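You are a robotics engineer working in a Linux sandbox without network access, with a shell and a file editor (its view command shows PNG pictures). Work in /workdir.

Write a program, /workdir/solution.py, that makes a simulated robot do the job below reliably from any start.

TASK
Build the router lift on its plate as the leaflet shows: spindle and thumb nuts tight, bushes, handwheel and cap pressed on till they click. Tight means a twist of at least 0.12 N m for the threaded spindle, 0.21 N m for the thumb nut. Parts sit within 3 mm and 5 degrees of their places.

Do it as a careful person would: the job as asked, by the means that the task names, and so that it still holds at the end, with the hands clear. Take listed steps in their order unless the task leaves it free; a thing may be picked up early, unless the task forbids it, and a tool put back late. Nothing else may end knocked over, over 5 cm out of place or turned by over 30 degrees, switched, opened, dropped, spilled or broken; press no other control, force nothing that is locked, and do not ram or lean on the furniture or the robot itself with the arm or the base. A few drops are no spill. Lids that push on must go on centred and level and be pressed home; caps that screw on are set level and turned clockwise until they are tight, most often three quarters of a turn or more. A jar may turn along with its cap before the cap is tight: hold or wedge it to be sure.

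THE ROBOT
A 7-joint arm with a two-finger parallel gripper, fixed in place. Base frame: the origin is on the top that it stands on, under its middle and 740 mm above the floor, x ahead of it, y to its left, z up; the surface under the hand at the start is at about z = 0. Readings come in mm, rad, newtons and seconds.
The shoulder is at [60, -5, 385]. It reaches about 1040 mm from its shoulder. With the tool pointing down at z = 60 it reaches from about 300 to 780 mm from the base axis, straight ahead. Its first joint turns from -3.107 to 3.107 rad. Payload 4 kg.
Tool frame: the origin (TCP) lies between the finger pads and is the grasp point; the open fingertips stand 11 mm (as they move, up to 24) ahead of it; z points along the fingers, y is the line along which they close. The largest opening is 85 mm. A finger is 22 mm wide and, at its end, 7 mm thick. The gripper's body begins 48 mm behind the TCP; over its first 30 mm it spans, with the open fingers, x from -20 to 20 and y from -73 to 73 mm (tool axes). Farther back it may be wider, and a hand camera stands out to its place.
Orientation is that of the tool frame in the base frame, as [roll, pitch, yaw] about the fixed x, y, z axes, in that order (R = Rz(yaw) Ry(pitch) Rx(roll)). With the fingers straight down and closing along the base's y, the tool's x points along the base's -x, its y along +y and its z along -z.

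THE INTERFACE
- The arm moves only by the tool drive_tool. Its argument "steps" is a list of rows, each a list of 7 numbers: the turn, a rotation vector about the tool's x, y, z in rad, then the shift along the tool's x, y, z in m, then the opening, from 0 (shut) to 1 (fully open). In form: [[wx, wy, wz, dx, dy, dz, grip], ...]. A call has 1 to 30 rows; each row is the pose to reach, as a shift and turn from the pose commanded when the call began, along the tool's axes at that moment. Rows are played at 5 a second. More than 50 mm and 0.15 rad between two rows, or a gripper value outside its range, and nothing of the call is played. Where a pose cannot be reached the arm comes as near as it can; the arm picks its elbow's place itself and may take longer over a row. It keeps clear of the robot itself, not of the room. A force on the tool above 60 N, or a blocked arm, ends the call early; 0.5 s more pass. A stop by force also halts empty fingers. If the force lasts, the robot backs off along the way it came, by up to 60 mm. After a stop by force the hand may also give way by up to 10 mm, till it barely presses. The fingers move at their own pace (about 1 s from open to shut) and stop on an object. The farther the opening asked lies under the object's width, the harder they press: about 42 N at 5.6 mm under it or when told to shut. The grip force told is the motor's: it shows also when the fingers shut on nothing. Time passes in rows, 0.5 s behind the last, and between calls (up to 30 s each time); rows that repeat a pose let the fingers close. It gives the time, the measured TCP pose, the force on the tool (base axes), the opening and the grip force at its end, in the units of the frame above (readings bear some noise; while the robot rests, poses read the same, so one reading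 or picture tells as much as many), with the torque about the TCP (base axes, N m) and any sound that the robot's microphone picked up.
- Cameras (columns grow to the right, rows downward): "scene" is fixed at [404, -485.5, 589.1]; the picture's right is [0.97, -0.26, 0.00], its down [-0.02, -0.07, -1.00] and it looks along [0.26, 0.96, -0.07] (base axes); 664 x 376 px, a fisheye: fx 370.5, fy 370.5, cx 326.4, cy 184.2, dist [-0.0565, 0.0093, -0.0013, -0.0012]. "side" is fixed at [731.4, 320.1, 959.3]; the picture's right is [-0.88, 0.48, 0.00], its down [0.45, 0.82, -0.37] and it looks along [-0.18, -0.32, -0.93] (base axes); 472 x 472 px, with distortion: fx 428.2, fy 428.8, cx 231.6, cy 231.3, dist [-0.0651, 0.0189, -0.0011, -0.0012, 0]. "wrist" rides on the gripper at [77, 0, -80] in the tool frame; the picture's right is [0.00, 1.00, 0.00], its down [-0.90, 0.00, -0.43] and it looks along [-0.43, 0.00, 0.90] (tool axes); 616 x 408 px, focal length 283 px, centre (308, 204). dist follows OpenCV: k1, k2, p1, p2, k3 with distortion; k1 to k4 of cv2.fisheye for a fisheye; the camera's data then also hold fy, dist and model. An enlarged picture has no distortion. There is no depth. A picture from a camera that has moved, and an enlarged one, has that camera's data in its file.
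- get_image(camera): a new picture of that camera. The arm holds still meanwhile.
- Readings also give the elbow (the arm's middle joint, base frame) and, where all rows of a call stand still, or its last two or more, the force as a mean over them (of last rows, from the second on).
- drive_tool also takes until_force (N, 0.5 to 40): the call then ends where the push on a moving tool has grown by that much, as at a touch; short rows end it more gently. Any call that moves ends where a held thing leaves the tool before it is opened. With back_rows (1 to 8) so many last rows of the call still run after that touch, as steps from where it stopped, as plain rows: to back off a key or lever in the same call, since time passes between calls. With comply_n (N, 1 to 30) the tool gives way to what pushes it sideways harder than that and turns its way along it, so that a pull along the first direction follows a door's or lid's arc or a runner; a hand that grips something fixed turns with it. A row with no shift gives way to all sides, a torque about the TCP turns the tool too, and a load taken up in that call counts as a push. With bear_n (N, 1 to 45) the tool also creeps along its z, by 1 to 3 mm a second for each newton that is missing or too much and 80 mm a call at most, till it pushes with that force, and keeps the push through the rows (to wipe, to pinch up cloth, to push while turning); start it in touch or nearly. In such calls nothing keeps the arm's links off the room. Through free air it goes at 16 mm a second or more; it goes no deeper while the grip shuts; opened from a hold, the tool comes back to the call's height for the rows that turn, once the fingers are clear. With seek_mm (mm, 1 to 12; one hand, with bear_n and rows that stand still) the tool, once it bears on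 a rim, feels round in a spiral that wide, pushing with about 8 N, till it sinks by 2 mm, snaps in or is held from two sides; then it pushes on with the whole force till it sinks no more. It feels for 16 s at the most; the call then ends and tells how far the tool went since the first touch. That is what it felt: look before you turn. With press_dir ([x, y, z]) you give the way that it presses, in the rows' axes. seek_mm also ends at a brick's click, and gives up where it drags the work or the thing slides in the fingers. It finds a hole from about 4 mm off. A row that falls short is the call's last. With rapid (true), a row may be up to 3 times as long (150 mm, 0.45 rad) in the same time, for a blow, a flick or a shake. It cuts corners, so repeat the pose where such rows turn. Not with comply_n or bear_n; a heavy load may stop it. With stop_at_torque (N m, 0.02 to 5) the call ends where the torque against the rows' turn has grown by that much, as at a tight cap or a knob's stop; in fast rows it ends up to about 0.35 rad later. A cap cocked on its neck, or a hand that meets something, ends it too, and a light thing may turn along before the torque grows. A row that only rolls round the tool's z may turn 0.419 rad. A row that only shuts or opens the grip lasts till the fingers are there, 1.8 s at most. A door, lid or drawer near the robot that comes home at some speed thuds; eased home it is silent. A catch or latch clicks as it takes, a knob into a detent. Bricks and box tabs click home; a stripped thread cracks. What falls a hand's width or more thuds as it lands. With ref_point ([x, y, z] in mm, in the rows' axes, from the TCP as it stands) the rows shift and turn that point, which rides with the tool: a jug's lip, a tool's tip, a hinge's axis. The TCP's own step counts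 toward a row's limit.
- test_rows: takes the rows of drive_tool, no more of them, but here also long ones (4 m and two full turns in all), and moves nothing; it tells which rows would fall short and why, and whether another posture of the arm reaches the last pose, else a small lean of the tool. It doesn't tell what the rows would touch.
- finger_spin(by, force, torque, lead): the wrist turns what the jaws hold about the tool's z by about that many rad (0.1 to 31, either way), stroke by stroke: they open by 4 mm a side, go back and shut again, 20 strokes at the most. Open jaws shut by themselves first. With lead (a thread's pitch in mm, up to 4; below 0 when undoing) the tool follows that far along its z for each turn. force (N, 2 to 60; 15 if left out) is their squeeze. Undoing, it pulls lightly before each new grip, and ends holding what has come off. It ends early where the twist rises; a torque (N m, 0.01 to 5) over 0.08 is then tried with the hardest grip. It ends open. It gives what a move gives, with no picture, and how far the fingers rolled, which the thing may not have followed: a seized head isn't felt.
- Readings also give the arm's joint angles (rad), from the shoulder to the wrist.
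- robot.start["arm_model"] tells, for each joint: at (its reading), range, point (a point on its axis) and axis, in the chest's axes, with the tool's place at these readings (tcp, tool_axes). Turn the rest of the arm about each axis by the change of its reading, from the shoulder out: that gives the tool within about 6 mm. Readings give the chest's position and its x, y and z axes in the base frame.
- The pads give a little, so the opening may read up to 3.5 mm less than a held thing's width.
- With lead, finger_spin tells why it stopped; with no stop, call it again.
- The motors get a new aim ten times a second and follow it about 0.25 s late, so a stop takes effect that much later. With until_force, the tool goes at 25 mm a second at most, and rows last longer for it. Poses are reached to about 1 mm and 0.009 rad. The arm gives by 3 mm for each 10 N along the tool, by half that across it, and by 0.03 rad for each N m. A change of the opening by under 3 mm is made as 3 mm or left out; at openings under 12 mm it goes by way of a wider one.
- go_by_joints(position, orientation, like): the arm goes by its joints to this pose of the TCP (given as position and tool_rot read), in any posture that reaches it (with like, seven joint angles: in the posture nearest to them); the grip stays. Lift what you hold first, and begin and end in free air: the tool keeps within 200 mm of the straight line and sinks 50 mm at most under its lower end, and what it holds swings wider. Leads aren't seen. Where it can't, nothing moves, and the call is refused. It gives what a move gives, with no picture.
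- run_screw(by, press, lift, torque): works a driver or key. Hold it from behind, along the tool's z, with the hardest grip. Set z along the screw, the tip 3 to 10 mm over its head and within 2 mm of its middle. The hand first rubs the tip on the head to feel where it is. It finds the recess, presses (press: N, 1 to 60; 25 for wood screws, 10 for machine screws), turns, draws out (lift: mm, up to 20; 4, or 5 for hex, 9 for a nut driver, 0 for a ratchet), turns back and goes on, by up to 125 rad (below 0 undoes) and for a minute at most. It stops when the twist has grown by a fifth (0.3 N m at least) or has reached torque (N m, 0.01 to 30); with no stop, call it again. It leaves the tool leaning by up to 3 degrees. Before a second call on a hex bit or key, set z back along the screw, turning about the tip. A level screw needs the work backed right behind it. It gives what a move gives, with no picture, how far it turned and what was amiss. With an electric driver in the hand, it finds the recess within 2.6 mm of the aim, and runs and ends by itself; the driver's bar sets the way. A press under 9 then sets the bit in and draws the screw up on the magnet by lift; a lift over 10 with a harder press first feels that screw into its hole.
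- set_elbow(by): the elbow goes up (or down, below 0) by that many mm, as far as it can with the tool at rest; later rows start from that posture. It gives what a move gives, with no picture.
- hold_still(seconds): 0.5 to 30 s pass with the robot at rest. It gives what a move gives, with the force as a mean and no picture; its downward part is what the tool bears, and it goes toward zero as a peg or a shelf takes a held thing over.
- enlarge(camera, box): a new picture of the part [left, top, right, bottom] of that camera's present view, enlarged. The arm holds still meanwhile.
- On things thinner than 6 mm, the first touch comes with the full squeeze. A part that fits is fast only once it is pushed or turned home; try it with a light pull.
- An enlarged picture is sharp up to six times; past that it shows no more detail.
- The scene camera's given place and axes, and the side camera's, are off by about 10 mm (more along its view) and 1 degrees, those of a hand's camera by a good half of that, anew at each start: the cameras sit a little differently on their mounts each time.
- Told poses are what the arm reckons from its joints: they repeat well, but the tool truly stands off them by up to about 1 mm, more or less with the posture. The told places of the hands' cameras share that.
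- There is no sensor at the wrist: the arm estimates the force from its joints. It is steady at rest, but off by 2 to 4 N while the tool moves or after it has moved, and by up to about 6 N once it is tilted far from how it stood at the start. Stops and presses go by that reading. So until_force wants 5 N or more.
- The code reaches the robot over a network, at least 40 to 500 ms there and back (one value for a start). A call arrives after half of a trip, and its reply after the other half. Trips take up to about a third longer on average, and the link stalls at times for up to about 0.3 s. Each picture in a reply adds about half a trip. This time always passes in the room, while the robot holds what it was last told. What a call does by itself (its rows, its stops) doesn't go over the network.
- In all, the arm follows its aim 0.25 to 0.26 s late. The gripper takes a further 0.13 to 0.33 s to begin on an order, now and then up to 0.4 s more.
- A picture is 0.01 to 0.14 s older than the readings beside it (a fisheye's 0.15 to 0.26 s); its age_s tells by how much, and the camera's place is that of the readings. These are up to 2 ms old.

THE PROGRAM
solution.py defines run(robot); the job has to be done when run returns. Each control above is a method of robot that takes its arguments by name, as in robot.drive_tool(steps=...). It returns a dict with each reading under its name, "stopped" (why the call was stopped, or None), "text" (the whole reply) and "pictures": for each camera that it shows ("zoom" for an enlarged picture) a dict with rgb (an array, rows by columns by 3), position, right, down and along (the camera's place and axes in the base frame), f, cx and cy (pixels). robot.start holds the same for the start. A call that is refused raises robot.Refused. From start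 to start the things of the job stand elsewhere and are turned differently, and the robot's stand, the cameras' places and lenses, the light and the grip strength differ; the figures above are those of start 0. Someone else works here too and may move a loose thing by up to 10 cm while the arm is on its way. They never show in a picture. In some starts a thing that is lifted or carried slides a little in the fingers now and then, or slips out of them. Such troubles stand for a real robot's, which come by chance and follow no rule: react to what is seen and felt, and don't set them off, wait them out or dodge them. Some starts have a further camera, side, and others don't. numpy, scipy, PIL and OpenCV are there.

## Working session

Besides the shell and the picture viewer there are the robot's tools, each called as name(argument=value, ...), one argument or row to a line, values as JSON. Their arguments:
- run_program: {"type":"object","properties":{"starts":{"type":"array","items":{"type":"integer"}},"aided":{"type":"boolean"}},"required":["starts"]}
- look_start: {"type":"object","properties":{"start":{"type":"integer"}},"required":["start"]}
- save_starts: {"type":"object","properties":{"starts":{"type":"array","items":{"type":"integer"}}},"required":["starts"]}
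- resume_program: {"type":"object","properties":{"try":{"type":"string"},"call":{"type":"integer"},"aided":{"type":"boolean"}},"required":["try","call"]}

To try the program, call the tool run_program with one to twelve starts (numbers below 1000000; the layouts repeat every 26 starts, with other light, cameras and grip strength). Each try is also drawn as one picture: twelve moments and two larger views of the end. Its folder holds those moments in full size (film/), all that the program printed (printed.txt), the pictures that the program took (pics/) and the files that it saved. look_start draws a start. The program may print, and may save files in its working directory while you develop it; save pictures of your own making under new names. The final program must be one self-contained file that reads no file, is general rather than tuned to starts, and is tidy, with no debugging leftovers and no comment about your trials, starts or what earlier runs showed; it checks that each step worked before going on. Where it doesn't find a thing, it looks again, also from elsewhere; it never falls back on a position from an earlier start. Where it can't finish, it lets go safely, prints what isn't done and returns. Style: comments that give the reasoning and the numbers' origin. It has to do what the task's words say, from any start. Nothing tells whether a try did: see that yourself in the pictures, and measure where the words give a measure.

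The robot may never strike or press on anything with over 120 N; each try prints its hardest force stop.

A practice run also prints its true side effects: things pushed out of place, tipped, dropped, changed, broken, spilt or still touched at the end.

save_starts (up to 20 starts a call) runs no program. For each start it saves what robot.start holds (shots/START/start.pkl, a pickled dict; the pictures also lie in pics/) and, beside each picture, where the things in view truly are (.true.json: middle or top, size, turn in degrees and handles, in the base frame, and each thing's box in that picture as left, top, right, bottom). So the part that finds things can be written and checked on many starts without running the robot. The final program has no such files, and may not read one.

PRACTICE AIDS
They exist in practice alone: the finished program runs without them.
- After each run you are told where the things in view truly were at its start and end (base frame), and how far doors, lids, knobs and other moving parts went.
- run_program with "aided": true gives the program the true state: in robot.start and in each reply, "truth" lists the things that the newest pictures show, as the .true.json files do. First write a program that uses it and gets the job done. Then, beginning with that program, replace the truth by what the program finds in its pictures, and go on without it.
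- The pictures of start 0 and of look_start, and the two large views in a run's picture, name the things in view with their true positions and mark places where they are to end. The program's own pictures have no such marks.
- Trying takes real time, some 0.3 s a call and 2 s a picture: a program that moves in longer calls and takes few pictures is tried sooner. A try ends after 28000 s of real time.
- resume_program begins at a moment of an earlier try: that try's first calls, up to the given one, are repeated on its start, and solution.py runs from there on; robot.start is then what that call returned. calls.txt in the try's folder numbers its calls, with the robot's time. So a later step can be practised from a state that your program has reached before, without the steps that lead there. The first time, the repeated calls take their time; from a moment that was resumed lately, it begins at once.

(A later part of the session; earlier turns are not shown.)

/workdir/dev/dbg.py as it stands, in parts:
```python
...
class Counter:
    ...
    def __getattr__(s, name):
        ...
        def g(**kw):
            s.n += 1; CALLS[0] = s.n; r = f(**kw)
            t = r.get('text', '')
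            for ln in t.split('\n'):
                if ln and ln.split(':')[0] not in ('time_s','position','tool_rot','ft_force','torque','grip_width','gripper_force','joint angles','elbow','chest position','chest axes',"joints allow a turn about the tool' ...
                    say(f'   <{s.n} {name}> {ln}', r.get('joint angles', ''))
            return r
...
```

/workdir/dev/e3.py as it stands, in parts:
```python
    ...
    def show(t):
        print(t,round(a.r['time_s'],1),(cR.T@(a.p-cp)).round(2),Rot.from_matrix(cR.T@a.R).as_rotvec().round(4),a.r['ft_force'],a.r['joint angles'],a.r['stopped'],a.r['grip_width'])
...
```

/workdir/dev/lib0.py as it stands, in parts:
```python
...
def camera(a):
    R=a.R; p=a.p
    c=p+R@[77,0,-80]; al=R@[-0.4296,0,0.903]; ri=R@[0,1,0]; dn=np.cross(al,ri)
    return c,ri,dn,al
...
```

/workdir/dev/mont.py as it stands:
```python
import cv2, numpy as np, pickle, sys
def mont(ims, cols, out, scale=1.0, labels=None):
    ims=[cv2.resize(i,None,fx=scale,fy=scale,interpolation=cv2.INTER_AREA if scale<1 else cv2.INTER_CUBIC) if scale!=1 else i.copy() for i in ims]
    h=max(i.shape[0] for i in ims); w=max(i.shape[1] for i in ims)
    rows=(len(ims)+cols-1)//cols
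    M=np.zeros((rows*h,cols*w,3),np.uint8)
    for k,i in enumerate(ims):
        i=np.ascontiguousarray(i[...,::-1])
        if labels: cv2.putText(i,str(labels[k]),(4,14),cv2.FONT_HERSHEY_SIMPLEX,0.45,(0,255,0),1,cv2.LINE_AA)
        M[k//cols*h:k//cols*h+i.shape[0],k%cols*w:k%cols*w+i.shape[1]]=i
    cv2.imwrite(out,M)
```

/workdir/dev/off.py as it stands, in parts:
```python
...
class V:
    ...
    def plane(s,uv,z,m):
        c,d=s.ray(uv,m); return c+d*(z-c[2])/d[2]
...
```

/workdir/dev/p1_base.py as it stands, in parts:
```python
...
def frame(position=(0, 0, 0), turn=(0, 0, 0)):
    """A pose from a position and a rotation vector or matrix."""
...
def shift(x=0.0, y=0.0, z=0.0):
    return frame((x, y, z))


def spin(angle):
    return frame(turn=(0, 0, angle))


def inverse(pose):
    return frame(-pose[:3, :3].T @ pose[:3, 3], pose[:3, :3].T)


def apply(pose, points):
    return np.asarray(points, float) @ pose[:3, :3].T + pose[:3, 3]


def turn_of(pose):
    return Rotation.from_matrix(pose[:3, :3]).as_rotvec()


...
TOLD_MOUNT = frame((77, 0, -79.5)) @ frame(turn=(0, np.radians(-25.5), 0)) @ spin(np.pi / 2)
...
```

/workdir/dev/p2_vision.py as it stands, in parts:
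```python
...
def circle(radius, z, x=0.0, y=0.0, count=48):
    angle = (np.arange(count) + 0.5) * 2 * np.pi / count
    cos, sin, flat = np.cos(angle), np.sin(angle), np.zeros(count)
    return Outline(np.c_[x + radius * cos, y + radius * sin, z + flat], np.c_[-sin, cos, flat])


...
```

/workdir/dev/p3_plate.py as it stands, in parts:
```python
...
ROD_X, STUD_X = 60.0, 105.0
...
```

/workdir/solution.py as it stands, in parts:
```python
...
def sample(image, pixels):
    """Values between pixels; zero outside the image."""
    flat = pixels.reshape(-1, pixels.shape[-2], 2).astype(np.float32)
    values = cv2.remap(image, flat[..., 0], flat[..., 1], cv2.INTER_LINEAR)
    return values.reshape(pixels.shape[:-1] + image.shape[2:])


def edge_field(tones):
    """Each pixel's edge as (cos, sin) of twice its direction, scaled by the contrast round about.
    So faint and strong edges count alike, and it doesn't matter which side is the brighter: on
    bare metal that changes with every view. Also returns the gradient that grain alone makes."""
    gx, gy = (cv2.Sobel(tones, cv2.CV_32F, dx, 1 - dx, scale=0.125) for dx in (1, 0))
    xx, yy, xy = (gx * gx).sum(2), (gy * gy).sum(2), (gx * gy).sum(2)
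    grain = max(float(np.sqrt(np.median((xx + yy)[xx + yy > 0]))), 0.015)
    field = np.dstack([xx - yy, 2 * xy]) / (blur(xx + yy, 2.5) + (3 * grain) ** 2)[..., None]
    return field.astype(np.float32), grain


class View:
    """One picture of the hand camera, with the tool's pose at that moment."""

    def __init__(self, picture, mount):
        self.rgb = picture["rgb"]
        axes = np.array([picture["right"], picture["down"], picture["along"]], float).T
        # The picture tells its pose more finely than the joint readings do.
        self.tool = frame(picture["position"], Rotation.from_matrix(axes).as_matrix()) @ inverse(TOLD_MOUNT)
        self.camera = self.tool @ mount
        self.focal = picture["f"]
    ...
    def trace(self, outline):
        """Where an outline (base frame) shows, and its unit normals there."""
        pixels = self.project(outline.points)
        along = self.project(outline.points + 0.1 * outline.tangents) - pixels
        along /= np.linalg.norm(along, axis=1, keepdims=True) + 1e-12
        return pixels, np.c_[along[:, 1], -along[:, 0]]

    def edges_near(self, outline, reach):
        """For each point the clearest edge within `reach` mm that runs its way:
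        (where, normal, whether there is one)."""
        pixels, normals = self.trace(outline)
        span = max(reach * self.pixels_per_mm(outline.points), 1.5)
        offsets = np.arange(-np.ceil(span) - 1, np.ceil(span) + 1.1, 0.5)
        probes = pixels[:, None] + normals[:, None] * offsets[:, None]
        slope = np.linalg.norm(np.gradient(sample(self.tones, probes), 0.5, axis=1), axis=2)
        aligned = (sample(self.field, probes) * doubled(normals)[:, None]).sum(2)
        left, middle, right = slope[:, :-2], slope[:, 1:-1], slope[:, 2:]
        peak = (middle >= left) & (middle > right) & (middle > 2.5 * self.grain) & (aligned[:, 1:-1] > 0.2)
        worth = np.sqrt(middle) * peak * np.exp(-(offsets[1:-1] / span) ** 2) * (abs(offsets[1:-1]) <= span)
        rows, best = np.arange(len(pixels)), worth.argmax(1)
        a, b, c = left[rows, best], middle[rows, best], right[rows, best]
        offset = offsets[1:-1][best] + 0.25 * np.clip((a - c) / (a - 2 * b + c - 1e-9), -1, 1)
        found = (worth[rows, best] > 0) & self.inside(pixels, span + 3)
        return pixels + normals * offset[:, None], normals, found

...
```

```bash
cd /workdir/runs; sed -n '/STEP 6/,$p' 017_start4/log.txt | grep -v -E "sight|joints \[" | cut -c1-170; echo; sed -n '/STEP 18/,$p' 017_start6/log.txt | cut -c1-170
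```

```text
STEP 6 bush call 128 t 261.9 real 309
[60] c137 gripped 24.8 [-10.432  -0.081  46.125] [-0.3  1.9  0.2] 36.8 0.25
[61] c140 held bush 0.883 [ 0.299 -0.22  -0.716] [ 0.003 -0.004  0.001] 24.8
[62] c142 entry False 121.231 [-0.057 -0.174] [ 0.7  2.3 -0.7]
[63] c143 seat False 41.542 [1.051 0.347] [0.2 2.  1.6]
   <147 drive_tool> heard: snap [-0.017, 0.86, 0.052, 1.564, -0.059, 0.719, 0.099]
[64] c147 press 1.32 [0.4 1.6 1. ] 14.9
[65] c150 seated bush 0.417 [-0.305  0.018 -0.4  ]
STEP 7 bush call 150 t 311.2 real 372
[69] c159 gripped 24.8 [-15.502   0.27   44.871] [-0.4  1.8  0.4] 36.5 0.45
[70] c162 held bush 0.96 [ 0.88  -0.05  -0.552] [0.    0.004 0.   ] 24.8
[71] c164 entry False 121.038 [-0.061 -0.624] [ 2.4  3.6 -2.8]
[72] c165 seat False 41.138 [-0.051  0.275] [0.7 2.7 1.1]
   <169 drive_tool> heard: snap [-0.035, 0.77, -0.246, 1.861, 0.326, 0.552, 1.15]
[73] c169 press 0.92 [-0.6  1.5  0. ] 14.9
[74] c172 seated bush 0.562 [-0.508  0.007  0.684]
STEP 8 threaded spindle call 172 t 361.7 real 451
[78] c181 gripped 11.5 [ -0.279   0.521 103.832] [ 0.4  1.5 -0.7] 37.0 -0.0
[79] c184 held threaded spindle 0.536 [-0.47  -0.201  0.25 ] [-0.002  0.001 -0.   ] 11.5
[80] c186 entry False 53.654 [0.604 0.432] [ 1.2  2.1 -2. ]
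[81] c187 seat False 32.051 [ 0.436 -0.199] [0.1 1.7 2.3]
   <188 finger_spin> fingers rolled: 16.93 [0.592, 0.899, 0.916, 1.751, -0.871, 0.937, -2.889]
   <188 finger_spin> strokes: 6 [0.592, 0.899, 0.916, 1.751, -0.871, 0.937, -2.889]
[82] c188 spun None 24.674 16.93
   <189 finger_spin> fingers rolled: 8.308 [0.298, 0.756, 0.407, 1.751, -0.426, 0.71, -1.18]
   <189 finger_spin> strokes: 5 [0.298, 0.756, 0.407, 1.751, -0.426, 0.71, -1.18]
   <189 finger_spin> stopped: the twist at the wrist rose to the torque asked for [0.298, 0.756, 0.407, 1.751, -0.426, 0.71, -1.18]
[83] c189 spun the twist at the wrist rose to the torque asked for 19.756 8.308
[84] c192 seated threaded spindle 0.938 [ 0.197 -0.029  0.001]
STEP 9 pillar tube call 192 t 523.7 real 720
[88] c201 gripped 16.7 [ -0.355  -0.1   110.461] [ 0.5  2.8 -0.9] 36.9 -0.0
[89] c204 held pillar tube 0.843 [ 0.351 -0.138  0.278] [-0. -0.  0.] 16.7
[90] c206 entry False 132.697 [-0.176 -0.29 ] [ 1.6  1.8 -1.3]
[91] c208 seat False 10.397 [ 0.695 -0.287] [-1.9  2.5  4.5]
[92] c211 seated pillar tube 0.208 [-0.467 -0.017  0.011]
STEP 10 pillar tube call 211 t 568.1 real 767
[96] c220 gripped 17.7 [  0.099  -0.663 109.909] [0.3 2.1 0. ] 36.9 -0.0
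[97] c223 held pillar tube 0.898 [ 0.339 -0.394  0.151] [ 0.003  0.002 -0.   ] 17.7
[98] c225 entry False 132.876 [-0.28   0.063] [ 0.5  2.4 -0.2]
[99] c227 seat False 10.276 [-0.02   0.704] [-0.3  1.8  3.5]
[100] c230 seated pillar tube 0.521 [-0.044 -0.068 -0.219]
STEP 11 bridge call 230 t 610.9 real 817
[106] c247 gripped 31.9 [-0.243 -0.195 25.512] [-0.3  2.   0.3] 36.9 -0.0
[107] c250 held bridge 0.532 [ 0.292 -0.147 -0.259] [-0.007 -0.002  0.   ] 31.9
[108] c252 entry False 132.886 [-0.229  0.038] [ 1.   1.7 -2.6]
[109] c253 seat False 118.186 [0.353 0.299] [0.6 1.  2.1]
[110] c256 seated bridge 0.795 [-0.606 -0.064  0.513]
STEP 12 brass collar call 256 t 662.8 real 870
[114] c265 gripped 23.9 [-1.982 -0.022 36.473] [ 1.4  2.  -0.7] 36.4 0.05
[115] c268 held brass collar 0.946 [ 0.054 -0.11  -0.244] [ 0.002 -0.006  0.   ] 23.9
[116] c270 entry False 158.657 [ 0.183 -0.154] [ 0.2  2.3 -1.5]
[117] c271 seat False 118.554 [0.478 0.276] [-0.3  1.4  3.8]
[118] c274 seated brass collar 0.75 [-0.453 -0.033  0.248]
STEP 13 pillar washer call 274 t 698.7 real 928
[122] c283 gripped 20.8 [-0.223  0.354 22.496] [ 0.   1.5 -0.7] 36.5 -0.0
[123] c286 held pillar washer 0.909 [-0.387 -0.135 -0.858] [-0.001 -0.017  0.   ] 20.8
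[124] c288 entry False 133.09 [-0.061  0.192] [ 1.1  1.2 -0.6]
[125] c289 seat False 131.79 [0.313 0.456] [-1.5  1.5  6.4]
[126] c292 seated pillar washer 0.875 [-0.157 -0.032  0.162]
STEP 14 pillar washer call 292 t 733.1 real 974
[130] c301 gripped 21.7 [-0.09  -0.016 22.203] [ 0.9  3.  -0.4] 37.2 -0.0
[131] c304 held pillar washer 0.843 [ 0.56  -0.089 -0.439] [-0.007 -0.007 -0.   ] 21.1
[132] c306 entry False 133.275 [0.21  0.374] [-0.7  1.5 -0.7]
[133] c307 seat False 131.675 [0.771 0.411] [-1.3  2.9  5.2]
[134] c310 seated pillar washer 0.958 [-0.144 -0.064  0.033]
STEP 15 scale ring call 310 t 766.0 real 1017
[138] c319 gripped 38.8 [ 0.38  -0.057 25.205] [ 1.   1.7 -0.3] 36.7 -0.0
[139] c322 held scale ring 0.808 [ 0.515 -0.15  -0.662] [ 0.002 -0.001  0.   ] 38.8
[140] c324 entry False 157.693 [0.391 0.669] [ 0.3  1.8 -1. ]
[141] c325 seat False 136.593 [0.772 0.35 ] [-0.9  1.7  3.8]
[142] c328 seated scale ring 0.562 [-0.394 -0.11   0.617]
STEP 16 thumb nut call 328 t 801.1 real 1065
[146] c337 gripped 30.1 [-0.106 -0.109 28.042] [-0.3  1.9  0.1] 36.8 -0.0
[147] c340 held thumb nut 0.857 [-0.068 -0.136  0.205] [ 0.002 -0.013  0.   ] 30.1
[148] c342 entry False 138.489 [-0.277  0.41 ] [-0.8  1.5  1.9]
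   <343 finger_spin> fingers rolled: 16.057 [0.339, 0.93, 0.852, 1.424, -0.744, 1.114, -2.847]
   <343 finger_spin> strokes: 6 [0.339, 0.93, 0.852, 1.424, -0.744, 1.114, -2.847]
[149] c343 spun None 135.692 16.057
   <344 finger_spin> fingers rolled: 12.566 [0.339, 0.935, 0.846, 1.415, -0.73, 1.117, -2.859]
   <344 finger_spin> strokes: 5 [0.339, 0.935, 0.846, 1.415, -0.73, 1.117, -2.859]
[150] c344 spun None 134.39 12.566
   <345 finger_spin> fingers rolled: 9.652 [-0.024, 0.801, 0.131, 1.412, -0.105, 0.923, -0.4]
   <345 finger_spin> strokes: 6 [-0.024, 0.801, 0.131, 1.412, -0.105, 0.923, -0.4]
   <345 finger_spin> stopped: the twist at the wrist rose to the torque asked for [-0.024, 0.801, 0.131, 1.412, -0.105, 0.923, -0.4]
[151] c345 spun the twist at the wrist rose to the torque asked for 133.289 9.652
[152] c348 seated thumb nut 0.646 [0.199 0.049 1.153]
STEP 17 thumb nut call 348 t 1038.7 real 1581
[156] c357 gripped 30.1 [-0.15  -0.106 27.736] [ 0.8  2.1 -0.8] 36.4 -0.0
[157] c360 held thumb nut 0.85 [-0.027 -0.069  0.28 ] [-0.002 -0.011  0.   ] 30.1
[158] c362 entry True 138.319 [-0.454 -0.181] [1.4 2.  0.3]
   <363 finger_spin> fingers rolled: 17.628 [0.864, 0.742, 0.976, 1.955, -0.803, 0.88, -2.946]
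   <363 finger_spin> strokes: 6 [0.864, 0.742, 0.976, 1.955, -0.803, 0.88, -2.946]
[159] c363 spun None 135.223 17.628
   <364 finger_spin> fingers rolled: 12.566 [0.881, 0.756, 0.993, 1.95, -0.806, 0.888, -2.955]
   <364 finger_spin> strokes: 5 [0.881, 0.756, 0.993, 1.95, -0.806, 0.888, -2.955]
[160] c364 spun None 133.528 12.566
   <365 finger_spin> fingers rolled: 7.522 [0.433, 0.576, 0.283, 1.939, -0.227, 0.648, -0.867]
   <365 finger_spin> strokes: 5 [0.433, 0.576, 0.283, 1.939, -0.227, 0.648, -0.867]
   <365 finger_spin> stopped: the twist at the wrist rose to the torque asked for [0.433, 0.576, 0.283, 1.939, -0.227, 0.648, -0.867]
[161] c365 spun the twist at the wrist rose to the torque asked for 131.321 7.522
[162] c368 seated thumb nut 0.75 [ 0.178 -0.064 -0.585]
STEP 18 handwheel call 368 t 1262.0 real 2137
[166] c377 gripped 55.5 [ 0.046  0.451 40.096] [ 1.3  2.  -0.4] 36.2 -0.0
[167] c380 held handwheel 0.788 [ 0.615 -0.233 -0.417] [ 0.005  0.002 -0.   ] 55.5
[168] c382 entry False 158.159 [-0.261  0.458] [ 1.1  2.8 -1.4]
[169] c383 seat False 147.554 [0.469 0.411] [-0.4  2.2  2.7]
   <387 drive_tool> heard: snap [-0.042, 0.611, -0.122, 1.639, 0.091, 0.899, 0.674]
[170] c387 press 2.18 [-0.1  2.3 -0.1] 22.3
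[171] c390 seated handwheel 0.604 [0.027 0.109 1.431]
STEP 19 hub cap call 390 t 1307.6 real 2201
[175] c399 gripped 26.0 [-0.318 -0.504 29.853] [ 0.7  1.4 -0.2] 36.4 -0.0
[176] c402 held hub cap 0.811 [-0.682 -0.162  0.648] [-0.003 -0.011 -0.   ] 26.0
[177] c404 entry False 176.726 [-0.444 -0.265] [0.4 1.7 1.6]
   <408 drive_tool> heard: snap [-0.077, 0.595, -0.169, 1.63, 0.115, 0.923, 0.656]
[178] c408 press 1.246 [0.5 2.5 1.2] 0.0
[179] c411 seated hub cap 0.5 [-0.085  0.002  0.07 ]
[180] c413 end

STEP 18 handwheel call 363 t 1213.3 real 2061
[162] c365 sight threaded spindle 1.0 [ 0.388 -0.465  0.015] 0.0
[163] c367 sight handwheel 1.0 [-0.274 -0.272 -0.219] 0.0
[164] c369 sight handwheel 0.911 [-0.058  0.027  0.32 ] 0.0
[165] c372 gripped 55.6 [-0.234  0.34  40.173] [0.2 1.4 0.2] 35.9 -0.0
[166] c375 held handwheel 0.81 [ 0.315 -0.126 -0.104] [ 0.001  0.003 -0.   ] 55.6
[167] c377 entry False 158.406 [ 0.383 -0.273] [ 0.6  1.1 -0.3]
[168] c378 seat False 147.506 [0.532 0.549] [-0.6  2.2  4.5]
   <382 drive_tool> heard: snap [-0.068, 0.613, -0.155, 1.639, 0.113, 0.901, 0.656]
[169] c382 press 1.319 [-0.3  1.   2.7] 22.5
joints [-0.058, 0.6, -0.159, 1.6, 0.11, 0.953, 0.649]
[170] c385 seated handwheel 0.5 [ 0.204 -0.18   0.808]
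STEP 19 hub cap call 385 t 1257.1 real 2133
[171] c387 sight handwheel 0.917 [ 0.086 -0.525  0.67 ] 0.0
[172] c389 sight hub cap 1.0 [-0.312 -0.09   0.048] 0.0
[173] c391 sight hub cap 0.823 [-0.086  0.006  0.359] 0.0
[174] c394 gripped 26.0 [-0.108  0.766 30.468] [-0.4  1.6 -0.2] 37.0 -0.0
[175] c397 held hub cap 0.733 [-0.617 -0.15   0.575] [-0.    -0.013  0.   ] 26.0
[176] c399 entry False 176.627 [-0.958 -0.402] [-0.1  0.2  2.8]
   <400 drive_tool> heard: snap [-0.098, 0.607, -0.194, 1.655, 0.127, 0.89, 0.641]
[177] c403 press 1.085 [-0.6 -0.5  2.6] 0.0
[178] c405 press 1.085 [-8.2  0.1 38.7] 0.0
TROUBLE no click
[179] c407 trouble
```

```bash
cd /workdir/runs; for s in 1 8; do echo == $s; sed -n '/STEP 5/,$p' 017_start$s/log.txt | cut -c1-170; done; for s in 10 11; do echo == $s; sed -n '/STEP 0/,$p' 017_start$s/log.txt | cut -c1-170 | head -14; done; grep -h -E "spun|stopped:" 017_start[569]/log.txt | grep spun
```

```text
== 1
STEP 5 carriage call 111 t 239.6 real 245
[50] c113 sight carriage 0.674 [-0.099 -0.35   0.222] 0.001
[51] c115 sight carriage 0.08 [-0.037  3.182  0.166] 0.009
[52] c116 lost
TROUBLE not there
[53] c117 trouble
== 8
STEP 5 carriage call 117 t 264.4 real 265
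[53] c119 sight carriage 0.617 [-0.024  0.183  0.223] -0.0
[54] c121 sight carriage 0.728 [-0.019  0.172 -0.066] -0.001
[55] c124 gripped 48.5 [-6.395 -2.308 33.229] [0.6 0.  2.3] 45.6 0.15
[56] c127 held carriage 0.303 [ 0.145  1.09  -0.655] [ 0.001 -0.01   0.005] 47.9
[57] c128 lost hold
TROUBLE gone
[58] c129 trouble
[59] c131 after drop
[60] c132 after drop
[61] c134 sight carriage 0.006 [-0.471 -1.947 -0.024] -0.02
[62] c136 sight carriage 0.009 [-2.955 -3.332  0.142] 0.002
[63] c137 lost
TROUBLE not there
[64] c138 trouble
== 10
STEP 0 thrust bearing call 22 t 36.2 real 40
[11] c24 sight cup 1.0 [0.081 0.054 0.357] 0.0
[12] c26 sight thrust bearing 1.0 [ 0.083 -0.11  -0.169] 0.0
[13] c28 sight thrust bearing 0.841 [ 0.101 -0.115  0.983] 0.0
[14] c31 gripped 25.5 [ 0.186 -0.119 30.891] [ 0.6 -1.   0.3] 43.7 -0.0
[15] c34 held thrust bearing 0.966 [-0.65 -0.14  0.75] [-0.003 -0.003 -0.   ] 25.5
[16] c36 entry True 20.763 [ 0.012 -0.073] [ 1.6  0.6 -0.8]
[17] c38 entry True 21.963 [1.112 0.527] [-0.8 -0.1  0.2]
[18] c40 entry True 20.863 [0.512 0.727] [-0.3 -0.6  0.6]
[19] c42 entry True 20.763 [0.112 0.527] [ 0.1  0.5 -0.3]
[20] c44 entry True 20.063 [-0.388 -0.173] [-1.6  0.4 -0.7]
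[21] c46 entry True 19.463 [-0.788 -0.573] [-0.5  0.6  1. ]
[22] c48 entry True 20.563 [0.212 0.427] [-0.2  0.3  1.8]
[23] c50 entry True 21.663 [2.512 0.227] [0.2 2.7 0.7]
== 11
STEP 0 thrust bearing call 22 t 41.6 real 42
[11] c24 sight cup 1.0 [ 0.159 -0.433  0.29 ] 0.0
[12] c26 sight thrust bearing 1.0 [-0.071 -0.093 -0.215] 0.0
[13] c28 sight thrust bearing 0.995 [-0.054  0.072  0.477] 0.0
[14] c31 gripped 25.2 [-0.711  0.088 29.958] [0.4 0.2 1.5] 43.2 -0.0
[15] c34 held thrust bearing 0.803 [ 1.458 -0.047  1.533] [-0.004  0.008 -0.   ] 25.2
[16] c36 entry True 20.522 [0.644 0.601] [0.8 0.1 2.2]
[17] c38 entry True 20.622 [1.344 0.101] [-0.7  0.9  1.9]
   <40 drive_tool> stopped in row 2: the held thing left the tool; the commanded pose is now the measured one [-0.03, 0.885, -0.113, 1.724, 0.171, 0.552, 0.604]
TROUBLE stopped in row 2: the held thing left the tool; the commanded pose is now the measured one
[18] c41 trouble
[19] c43 after drop
[20] c44 after drop
[21] c46 sight cup 0.948 [-1.095 -0.481  0.2  ] 0.0
[82] c188 spun None 23.212 17.104
[83] c189 spun the twist at the wrist rose to the torque asked for 19.3 7.854
[151] c359 spun None 135.677 16.232
[152] c360 spun None 132.666 12.392
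[153] c361 spun the twist at the wrist rose to the torque asked for 131.464 8.988
[161] c380 spun None 135.506 17.802
[162] c381 spun None 131.91 12.566
[163] c382 spun the twist at the wrist rose to the torque asked for 128.715 7.819
[82] c188 spun None 23.83 16.93
[83] c189 spun the twist at the wrist rose to the torque asked for 19.92 8.308
[148] c337 spun None 135.384 16.057
[149] c338 spun None 133.082 12.566
[150] c339 spun the twist at the wrist rose to the torque asked for 131.874 8.762
[158] c358 spun None 136.445 17.628
[159] c359 spun None 133.643 12.566
[160] c360 spun the twist at the wrist rose to the torque asked for 132.447 7.418
[82] c188 spun None 25.255 16.93
[83] c189 spun the twist at the wrist rose to the torque asked for 22.091 8.308
[152] c369 spun None 134.665 16.057
[153] c370 spun None 133.669 12.566
[154] c371 spun the twist at the wrist rose to the torque asked for 133.379 9.442
[163] c391 spun None 134.784 17.628
[164] c392 spun None 134.284 12.566
[165] c393 spun the twist at the wrist rose to the torque asked for 133.593 8.098
```

```bash
cd /workdir/dev; cat > show.py <<'E'
import sys,glob,pickle,cv2,numpy as np
from mont import mont
def load(run):
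    r=run.split('s'); return pickle.load(open(glob.glob(f'/workdir/runs/{r[0]}_start{r[1] if len(r)>1 else "*"}/log.pkl')[0],'rb'))
def img(l,over=True,g=0.75):
    im=cv2.imdecode(l['jpg'],1); im=(255*(im/255.)**g).astype(np.uint8)
    if over and l['px'] is not None:
        for x,y in l['px']:
            if abs(x)<5000 and abs(y)<5000: cv2.circle(im,(int(x*16),int(y*16)),14,(0,255,0),-1,cv2.LINE_AA,4)
    return im
if __name__=='__main__':
    # show.py scale[n] run:list ...
    sc=float(sys.argv[1].rstrip('n')); ims=[];names=[]
    for arg in sys.argv[2:]:
        run,sel=arg.split(':'); L=load(run); ks=[]
        for a in sel.split(','):
            if a[0].isdigit():
                b=a.split('-'); ks+=list(range(int(b[0]),int(b[-1])+1))
            else: ks+=[k for k,l in enumerate(L) if a in l['tag']]
        for k in ks:
            if k<len(L) and 'jpg' in L[k]: ims.append(img(L[k],'n' not in sys.argv[1])); names.append(f"{run} {k} {L[k]['tag']}")
    mont(ims,min(len(ims),int(1850/(616*sc))),'/workdir/tmp/m.png',sc,names)
E
python3 show.py 0.75 017s10:13,15,trouble 017s11:15,18,20 017s8:56,57,60 017s1:52 017s4:seated\ pillar\ tube
```

```text
(no output)
```

View /workdir/tmp/m.png

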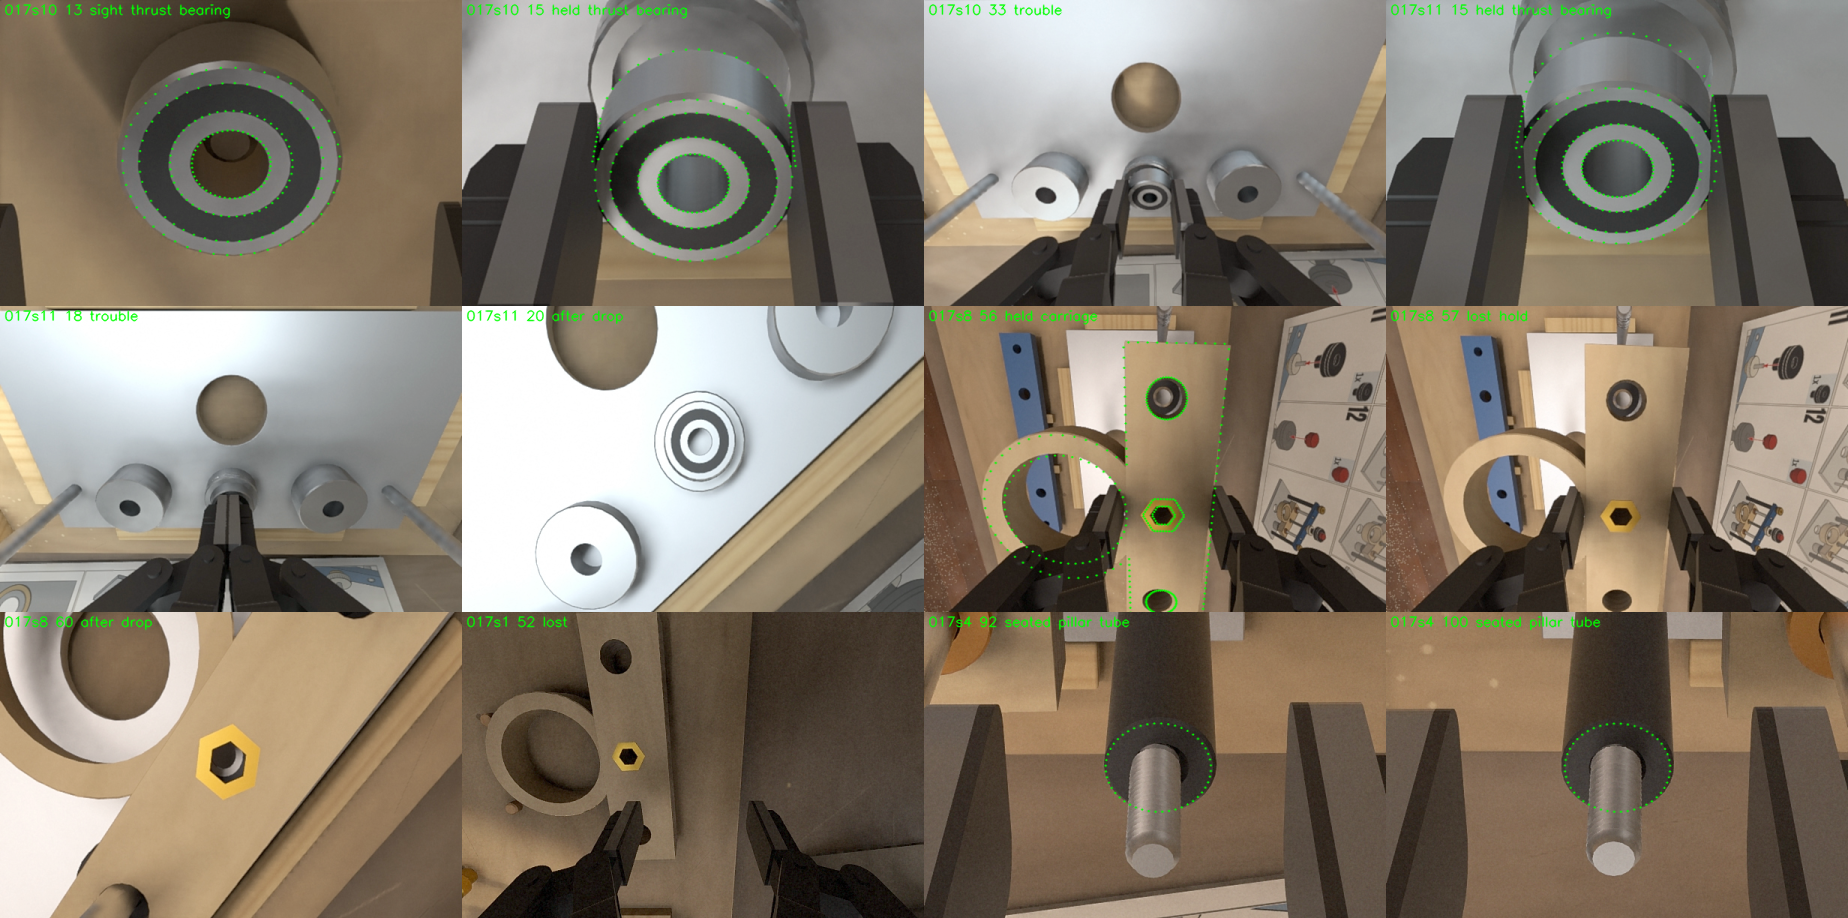

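```bash
cd /workdir/dev; mkdir -p old1; cp p[0-9]_*.py old1/; cat > p2_vision.py <<'E'


# ---------------------------------------------------------------- seeing: edges against outlines


class Outline:
    """Points on a thing's sharp edges, with the edges' directions."""

    def __init__(self, points, tangents):
        self.points, self.tangents = np.asarray(points, float), np.asarray(tangents, float)

    def moved(self, pose):
        return Outline(apply(pose, self.points), self.tangents @ pose[:3, :3].T)

    def only(self, keep):
        return Outline(self.points[keep], self.tangents[keep])

    def seen_from(self, eye):
        return self


def circle(radius, z, x=0.0, y=0.0):
    count = int(np.clip(4 * radius, 32, 80))
    angle = (np.arange(count) + 0.5) * 2 * np.pi / count
    cos, sin, flat = np.cos(angle), np.sin(angle), np.zeros(count)
    return Outline(np.c_[x + radius * cos, y + radius * sin, z + flat], np.c_[-sin, cos, flat])


def line(start, end, spacing):
    start, end = np.array(start, float), np.array(end, float)
    length = np.linalg.norm(end - start)
    count = max(2, int(length / spacing))
    share = (np.arange(count)[:, None] + 0.5) / count
    return Outline(start + share * (end - start), np.tile((end - start) / length, (count, 1)))


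def polygon(corners, z, spacing=4.0):
    return join(line((*corners[k - 1], z), (*corners[k], z), spacing) for k in range(len(corners)))


def rectangle(x0, x1, y0, y1, z):
    return polygon([(x0, y0), (x1, y0), (x1, y1), (x0, y1)], z)


def join(outlines):
    outlines = list(outlines)
    return Outline(np.vstack([one.points for one in outlines]), np.vstack([one.tangents for one in outlines]))


def blur(image, sigma):
    return cv2.GaussianBlur(image, (0, 0), sigma)


def sample(image, pixels):
    """Values between pixels; zero outside the image."""
    flat = pixels.reshape(-1, pixels.shape[-2], 2).astype(np.float32)
    values = cv2.remap(image, flat[..., 0], flat[..., 1], cv2.INTER_LINEAR)
    return values.reshape(pixels.shape[:-1] + image.shape[2:])


def edge_field(tones):
    """Each pixel's edge as (cos, sin) of twice its direction, scaled by the contrast round about.
    So faint and strong edges count alike, and it doesn't matter which side is the brighter: on
    bare metal that changes with every view. Also returns the gradient that grain alone makes."""
    gx, gy = (cv2.Sobel(tones, cv2.CV_32F, dx, 1 - dx, scale=0.125) for dx in (1, 0))
    xx, yy, xy = (gx * gx).sum(2), (gy * gy).sum(2), (gx * gy).sum(2)
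    energy = xx + yy
    grain = max(float(np.sqrt(np.median(np.append(energy[energy > 0], 0)))), 0.015)
    field = np.dstack([xx - yy, 2 * xy]) / (blur(energy, 2.5) + (3 * grain) ** 2)[..., None]
    return field.astype(np.float32), grain


def doubled(normals):
    return np.c_[normals[:, 0] ** 2 - normals[:, 1] ** 2, 2 * normals[:, 0] * normals[:, 1]]


class View:
    """One picture of the hand camera, with the tool's pose at that moment."""

    def __init__(self, picture, mount):
        self.rgb = picture["rgb"]
        axes = np.array([picture["right"], picture["down"], picture["along"]], float).T
        # The picture tells its pose more finely than the joint readings do.
        self.tool = frame(picture["position"], Rotation.from_matrix(axes).as_matrix()) @ inverse(TOLD_MOUNT)
        self.camera = self.tool @ mount
        self.focal = picture["f"]
        self.centre = np.array([picture["cx"], picture["cy"]]) - 0.5
        # The root evens out the grain of dark and bright places.
        self.tones = blur(np.sqrt(self.rgb.astype(np.float32) + 4), 0.9)
        self.field, self.grain = edge_field(self.tones)

    def project(self, points, camera=None):
        seen = apply(inverse(self.camera if camera is None else camera), points)
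        return seen[..., :2] / np.maximum(seen[..., 2:], 1.0) * self.focal + self.centre

    def inside(self, pixels, border=3):
        height, width = self.rgb.shape[:2]
        return ((pixels >= border) & (pixels < (width - border, height - border))).all(-1)

    def pixels_per_mm(self, points):
        return self.focal / max(float(np.median(apply(inverse(self.camera), points)[..., 2])), 20.0)

    def outline_of(self, thing, pose):
        """The edges of a thing at this pose that lie in the picture, in its own frame.
        Edges that run towards the camera have no direction there and are left out."""
        eye = apply(inverse(pose), self.camera[:3, 3])
        outline = thing.seen_from(eye)
        rays = outline.points - eye
        across = abs((rays * outline.tangents).sum(1)) < 0.96 * np.linalg.norm(rays, axis=1)
        return outline.only(across & self.inside(self.project(apply(pose, outline.points))))

    def trace(self, outline):
        """Where an outline (base frame) shows, and its unit normals there."""
        pixels = self.project(outline.points)
        along = self.project(outline.points + 0.1 * outline.tangents) - pixels
        along /= np.linalg.norm(along, axis=1, keepdims=True) + 1e-12
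        return pixels, np.c_[along[:, 1], -along[:, 0]]

    def edges_near(self, outline, reach):
        """For each point the clearest edge within `reach` mm that runs its way:
        (where, normal, whether there is one)."""
        pixels, normals = self.trace(outline)
        span = max(reach * self.pixels_per_mm(outline.points), 1.5)
        offsets = np.arange(-np.ceil(span) - 1, np.ceil(span) + 1.1, 0.5)
        probes = pixels[:, None] + normals[:, None] * offsets[:, None]
        slope = np.linalg.norm(np.gradient(sample(self.tones, probes), 0.5, axis=1), axis=2)
        aligned = (sample(self.field, probes) * doubled(normals)[:, None]).sum(2)
        left, middle, right = slope[:, :-2], slope[:, 1:-1], slope[:, 2:]
        peak = (middle >= left) & (middle > right) & (middle > 2.5 * self.grain) & (aligned[:, 1:-1] > 0.2)
        worth = np.sqrt(middle) * peak * np.exp(-(offsets[1:-1] / span) ** 2) * (abs(offsets[1:-1]) <= span)
        rows, best = np.arange(len(pixels)), worth.argmax(1)
        a, b, c = left[rows, best], middle[rows, best], right[rows, best]
        offset = offsets[1:-1][best] + 0.25 * np.clip((a - c) / (a - 2 * b + c - 1e-9), -1, 1)
        found = (worth[rows, best] > 0) & self.inside(pixels, span + 3)
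        return pixels + normals * offset[:, None], normals, found

    def share(self, thing, pose):
        """How much of a thing's outline lies on edges, to a quarter of a mm or a pixel."""
        outline = self.outline_of(thing, pose).moved(pose)
        if len(outline.points) < FEWEST_POINTS:
            return 0.0
        near = max(0.25 * self.pixels_per_mm(outline.points), 0.8)
        edges, _, found = self.edges_near(outline, 0.3)
        return float(np.mean(found & (np.linalg.norm(edges - self.project(outline.points), axis=1) < near)))

    def from_above(self, centre, half, grid):
        """The edge field of a square of the level plane through `centre`, as a map."""
        steps = np.arange(-half, half + 1) * grid
        x, y = np.meshgrid(centre[0] + steps, centre[1] + steps)
        pixels = self.project(np.dstack([x, y, np.full(x.shape, centre[2])]))
        fine = self.pixels_per_mm([centre]) * grid
        tones = sample(blur(self.tones, 0.4 * fine) if fine > 1.5 else self.tones, pixels)
        valid = cv2.erode(self.inside(pixels).astype(np.uint8), np.ones((5, 5), np.uint8))
        return blur(edge_field(tones)[0] * valid[..., None], 0.8)


FEWEST_POINTS = 20


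def nudged(pose, change, axes=None):
    """A pose shifted along, and turned about, the axes of a frame (its own, if none is given)."""
    axes = pose if axes is None else axes
    return axes @ frame(change[:3], change[3:]) @ inverse(axes) @ pose


def scan(view, thing, attitudes, centre, span, grid, count):
    """The best places for a thing within `span` of a centre, as (score, pose). Each attitude is
    a pose of the thing about that centre; its outline, cast from the camera onto the level plane
    through the centre, is slid over the picture's map of that plane."""
    eye, stencils = view.camera[:3, 3], []
    for attitude in attitudes:
        pose = shift(*centre) @ attitude
        outline = thing.seen_from(apply(inverse(pose), eye)).moved(pose)
        here, ahead = (eye[:2] + (points - eye)[:, :2] * (centre[2] - eye[2]) / (points - eye)[:, 2:]
                       for points in (outline.points, outline.points + outline.tangents))
        # An edge weighs as much as it is long on the map.
        lengths = np.linalg.norm(ahead - here, axis=1) + 1e-6
        weights = -doubled(ahead - here) / lengths[:, None] / (lengths.sum() + FEWEST_POINTS)
        stencils.append((np.round((here - centre[:2]) / grid).astype(int), weights))
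    margin, half = max(int(abs(cells).max()) for cells, _ in stencils), int(span / grid)
    field = view.from_above(centre, half + margin, grid)
    best = np.full((2 * half + 1,) * 2, -1, np.float32)
    which = np.zeros(best.shape, int)
    for index, (cells, weights) in enumerate(stencils):
        stencil = np.zeros((2 * margin + 1, 2 * margin + 1, 2), np.float32)
        np.add.at(stencil, (cells[:, 1] + margin, cells[:, 0] + margin), weights)
        score = cv2.matchTemplate(field, stencil, cv2.TM_CCORR)
        which[score > best] = index
        best = np.maximum(best, score)
    found = []
    for _ in range(count):
        row, column = np.unravel_index(best.argmax(), best.shape)
        place = np.add(centre, ((column - half) * grid, (row - half) * grid, 0))
        found.append((float(best[row, column]), shift(*place) @ attitudes[which[row, column]]))
        cv2.circle(best, (int(column), int(row)), 3, -1.0, -1)
    return found


def sweep(view, thing, pose, spans, pitch, axes=None):
    """Tries a thing's outline on a grid of nudges of its pose, up to `spans` (3 shifts, 3 turns),
    so fine that its points move by `pitch` mm from one to the next. Returns the best pose."""
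    outline = view.outline_of(thing, pose)
    if len(outline.points) < FEWEST_POINTS:
        return pose
    pixels, normals = view.trace(outline.moved(pose))
    scale = view.pixels_per_mm(apply(pose, outline.points))
    motions, grids = [], []
    for axis in np.flatnonzero(spans):
        change = np.eye(6)[axis] * spans[axis]
        motion = (view.project(apply(nudged(pose, change, axes), outline.points))
                  - view.project(apply(nudged(pose, -change, axes), outline.points))) / 2
        steps = int(np.ceil(np.linalg.norm(motion, axis=1).max() / scale / pitch))
        motions.append(motion / spans[axis])
        grids.append(np.linspace(-spans[axis], spans[axis], 2 * steps + 1))
    changes = np.stack(np.meshgrid(*grids), -1).reshape(-1, len(grids))
    field = blur(view.field, max(0.6 * pitch * scale, 0.5))
    wanted, motions = doubled(normals), np.array(motions)
    scores = np.concatenate([
        (sample(field, pixels + np.tensordot(changes[k:k + 4000], motions, 1)) * wanted).sum((1, 2))
        for k in range(0, len(changes), 4000)])
    best = np.zeros(6)
    best[np.flatnonzero(spans)] = changes[scores.argmax()]
    return nudged(pose, best, axes)


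def refine(views, thing, pose, doubts, reaches=(0.6, 0.4, 0.3), prior=None, axes=None):
    """Fits a thing's pose to the edges near its outline, within shrinking reaches (mm). `doubts`
    tells how far each of the six nudges may be expected to go from the prior pose (0: not at all)."""
    doubts = np.asarray(doubts, float)
    free = np.flatnonzero(doubts)
    prior = pose if prior is None else prior
    axes = prior if axes is None else axes

    def posed(values):
        change = np.zeros(6)
        change[free] = values * doubts[free]
        return nudged(prior, change, axes)

    away = inverse(axes) @ pose @ inverse(prior) @ axes
    values = np.r_[away[:3, 3], turn_of(away)][free] / doubts[free]
    for reach in reaches:
        pose, sights = posed(values), []
        for view in views:
            outline = view.outline_of(thing, pose)
            if len(outline.points) >= FEWEST_POINTS:
                edges, normals, found = view.edges_near(outline.moved(pose), reach)
                scale = view.pixels_per_mm(apply(pose, outline.points))
                sights.append((view, outline.points[found], edges[found], normals[found] / scale))

        def costs(trial):
            # A miss of 0.3 mm costs 1, but it grows only slowly beyond a third of the reach.
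            moved, soft = posed(trial), reach / 3
            miss = np.concatenate([np.zeros(1)] + [((view.project(apply(moved, points)) - edges) * normals).sum(1)
                                                   for view, points, edges, normals in sights])
            return np.r_[np.sign(miss) * np.sqrt(np.log1p((miss / soft) ** 2)) * soft / 0.3, trial]

        values = least_squares(costs, values, max_nfev=12).x
    return posed(values)
E
cat > p4_parts.py <<'E'


# ---------------------------------------------------------------- the parts


class Round:
    """A turned part. Its frame stands on the middle of its foot, with z up its axis.

    profile: the corners (radius, z) of its outside, from foot to top.
    bore: (radius, from z, to z) of its hole; marks: further rings that show on its faces.
    band: (from z, to z) of where the fingers take it; in place, their tips go no lower."""

    middle, is_bar = (0, 0), False

    def __init__(self, name, profile, band, bore=None, marks=(), either_way=False):
        self.name, self.band, self.bore, self.either_way = name, band, bore, either_way
        self.profile = np.array(profile, float)
        self.radius, self.height = self.profile.max(0)
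        self.width = 2 * self.radius_at(np.mean(band))
        rings = [corner for corner in profile if corner[0] > 0] + list(marks)
        if bore:
            rings += [(bore[0], z) for z in bore[1:]]
        self.rings = join(circle(*ring) for ring in rings)
        self.hull = self.rings.points

    def radius_at(self, z):
        return np.interp(z, self.profile[:, 1], self.profile[:, 0], left=0, right=0)

    def seen_from(self, eye):
        """Its rings and flanks, as far as it doesn't hide them itself."""
        towards, distance = np.arctan2(eye[1], eye[0]), np.hypot(eye[0], eye[1])
        pieces = [self.rings]
        for (radius, low), (above, high) in zip(self.profile, self.profile[1:]):
            if radius == above < distance and high > low:
                for angle in towards + np.arccos(radius / distance) * np.array([-1, 1]):
                    spot = (radius * np.cos(angle), radius * np.sin(angle))
                    pieces.append(line((*spot, low), (*spot, high), 1.5))
        outline = join(pieces)
        rays = eye - outline.points
        rays /= np.linalg.norm(rays, axis=1, keepdims=True)
        probes = outline.points[:, None] + rays[:, None] * np.geomspace(0.4, self.height + 2 * self.radius, 18)[:, None]
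        out, z = np.hypot(probes[..., 0], probes[..., 1]), probes[..., 2]
        solid = out < self.radius_at(z) - 0.03
        if self.bore:
            solid &= (out > self.bore[0] + 0.03) | (z < self.bore[1]) | (z > self.bore[2])
        return outline.only(~solid.any(1))

    def attitudes(self):
        """Every way it may lie, so finely that its ends move 2.5 mm from one to the next."""
        size = np.hypot(self.radius, self.height / 2)
        poses = []
        for tilt in np.radians(np.arange(0, 91 if self.either_way else 181, 15)):
            count = max(1, int(2 * np.pi * np.sin(tilt) * size / 2.5))
            poses += [spin(2 * np.pi * k / count) @ frame(turn=(0, tilt, 0)) for k in range(count)]
        return poses


class Bar:
    """A flat part that is taken across its width, at `middle`. Its frame is the plate's when it
    is in place, lifted to its underside."""

    is_bar = True

    def __init__(self, name, top, middle, width, band, either_way):
        self.name, self.top, self.middle, self.width, self.band = name, top, middle, width, band
        self.either_way, self.height = either_way, top.points[0, 2]
        self.hull = np.vstack([top.points, top.points * (1, 1, 0)])
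        self.radius = np.hypot(*top.points[:, :2].T).max()

    def seen_from(self, eye):
        return self.top

    def attitudes(self):
        return [spin(angle) for angle in np.arange(0, np.pi if self.either_way else 2 * np.pi, 2.5 / self.radius)]


def barrel(radius, low, high, bevel=(0.6, 0.6)):
    """The corners of a cylinder whose edges are bevelled by (width, height)."""
    return [(radius - bevel[0], low), (radius, low + bevel[1]), (radius, high - bevel[1]), (radius - bevel[0], high)]


def carriage_top(z=22):
    ring, edge = circle(42.6, z, 0, -52), rectangle(-83, 83, -19, 26, z)
    sixths = np.arange(6) * np.pi / 3
    hexagons = [polygon(radius * np.c_[np.sin(sixths), np.cos(sixths)], z, 1.5) for radius in (11.1, 6.25)]
    return join([circle(9.25, z, -ROD_X), circle(9.25, z, ROD_X), circle(32.35, z, 0, -52), *hexagons,
                 ring.only(ring.points[:, 1] < -21),
                 edge.only((edge.points[:, 1] > -19) | (abs(edge.points[:, 0]) > 28))])


def bridge_top(z=10):
    holes = ((4.56, -STUD_X), (6.68, -ROD_X), (8.2, 0), (6.68, ROD_X), (4.56, STUD_X))
    return join([rectangle(-120, 120, -16, 16, z)] + [circle(radius, z, x) for radius, x in holes])


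BEARING = Round("thrust bearing", barrel(12.95, 0, 12), (5.5, 11.4), (4.48, 0, 12),
                [(radius, z) for radius in (6.97, 10.45) for z in (0, 12)], either_way=True)
ROD = Round("guide rod", barrel(5.97, 0, 118, (1.5, 2.5)), (96, 115), either_way=True)
BUFFER = Round("rubber buffer", barrel(19.92, 0, 8), (1.5, 7.4), (6.55, 0, 8), either_way=True)
BUSH = Round("bush", barrel(8.96, 0, 20)[:2] + [(8.96, 20)] + barrel(12.5, 20, 28), (22, 27.4), (6.3, 0, 28))
SPINDLE = Round("threaded spindle", [(2.8, 0), (3.98, 2), (3.98, 27.5), (5.97, 29.5), (5.97, 91), (3.98, 93),
                                     (3.98, 143), (2.8, 145)], (78, 90))
TUBE = Round("pillar tube", barrel(8.96, 0, 108), (86, 107), (4.55, 0, 108), either_way=True)
COLLAR = Round("brass collar", barrel(7.97, 0, 10)[:2] + [(7.97, 10)] + barrel(11.95, 10, 18), (11.5, 17.4), (4.25, 0, 18))
WASHER = Round("pillar washer", barrel(10.95, 0, 3), (-1.5, 3), (4.4, 0, 3), either_way=True)
SCALE = Round("scale ring", barrel(19.95, 0, 9), (2, 8.4), (4.4, 0, 9), either_way=True)
NUT = Round("thumb nut", [(8.5, 0), (8.5, 4)] + barrel(14.65, 4, 14), (4, 13.4), (4.2, 0, 14))
WHEEL = Round("handwheel", [(10.7, 0), (10.7, 17)] + barrel(27.95, 17, 35), (20, 34.4), (9.3, 30, 35))
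CAP = Round("hub cap", [(9, 0), (9, 4), (13, 4), (13, 14), (0, 16)], (6, 14))
CARRIAGE = Bar("carriage", carriage_top(), (0, 2.3), 47.8, (11, 22), either_way=False)
BRIDGE = Bar("bridge", bridge_top(), (0, 0), 32, (2, 10), either_way=True)
CUP = Round("cup", [(16.95, 10), (16.95, 21.4), (16.4, 22)], (10, 21), (13.3, 18, 22))
BOSS = Round("boss", [(19.92, 10), (19.92, 29.4), (19.35, 30)], (10, 29), (6.25, 10, 30))
STUD = Round("stud", [(3.95, 10), (3.95, 138.5), (3.05, 140)], (10, 138))
E
cat > ol.py <<'E'
# offline helpers: load the program's parts
import glob,sys
for f in sorted(glob.glob('/workdir/dev/p[0-9]_*.py')): exec(open(f).read())
exec(open('/workdir/dev/dbg.py').read())
from show import load,img
from mont import mont
def view_of(l):
    v=View.__new__(View); v.rgb=cv2.imdecode(l['jpg'],1); v.tool=l['tool']; v.camera=l['camera']; v.focal=l['focal']; v.centre=l['centre']
    v.tones = blur(np.sqrt(v.rgb.astype(np.float32) + 4), 0.9); v.field, v.grain = edge_field(v.tones); return v
def over(l,v,thing,pose,g=0.6):
    l=dict(l); l['px']=v.project(apply(pose,v.outline_of(thing,pose).points)); return img(l,g=g)
PARTS={p.name:p for p in (BEARING,ROD,BUFFER,BUSH,SPINDLE,TUBE,COLLAR,WASHER,SCALE,NUT,WHEEL,CAP,CARRIAGE,BRIDGE,CUP,BOSS,STUD)}
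def old_pose(l,part):
    # pose from an old log's outline: the first 48 points are a ring on the top face
    P=l['outline'][0][:48]; c=P.mean(0); n=np.cross(P[0]-c,P[12]-c); n/=np.linalg.norm(n); x=(P[0]-c); x/=np.linalg.norm(x)
    h=14 if part is CAP else part.height
    return frame(c-n*h,np.c_[x,np.cross(n,x),n])
E
mv p5_job.py p5_job.old; cat > g2.py <<'E'
from ol import *
L=load('017s9'); ims=[];names=[];seen=set()
for l in L:
    if l['tag'].startswith('held'):
        p=PARTS[l['tag'][5:]]
        if p.is_bar or p.name in seen: continue
        seen.add(p.name); v=view_of(l); q=old_pose(l,p); q=refine([v],p,q,(1,1,1,.01,.01,0))
        ims.append(over(l,v,p,q)); names.append(f'{p.name} {v.share(p,q):.2f}')
mont(ims,3,'/workdir/tmp/m.png',1.0,names)
E
python3 g2.py
```

```text
(no output)
```

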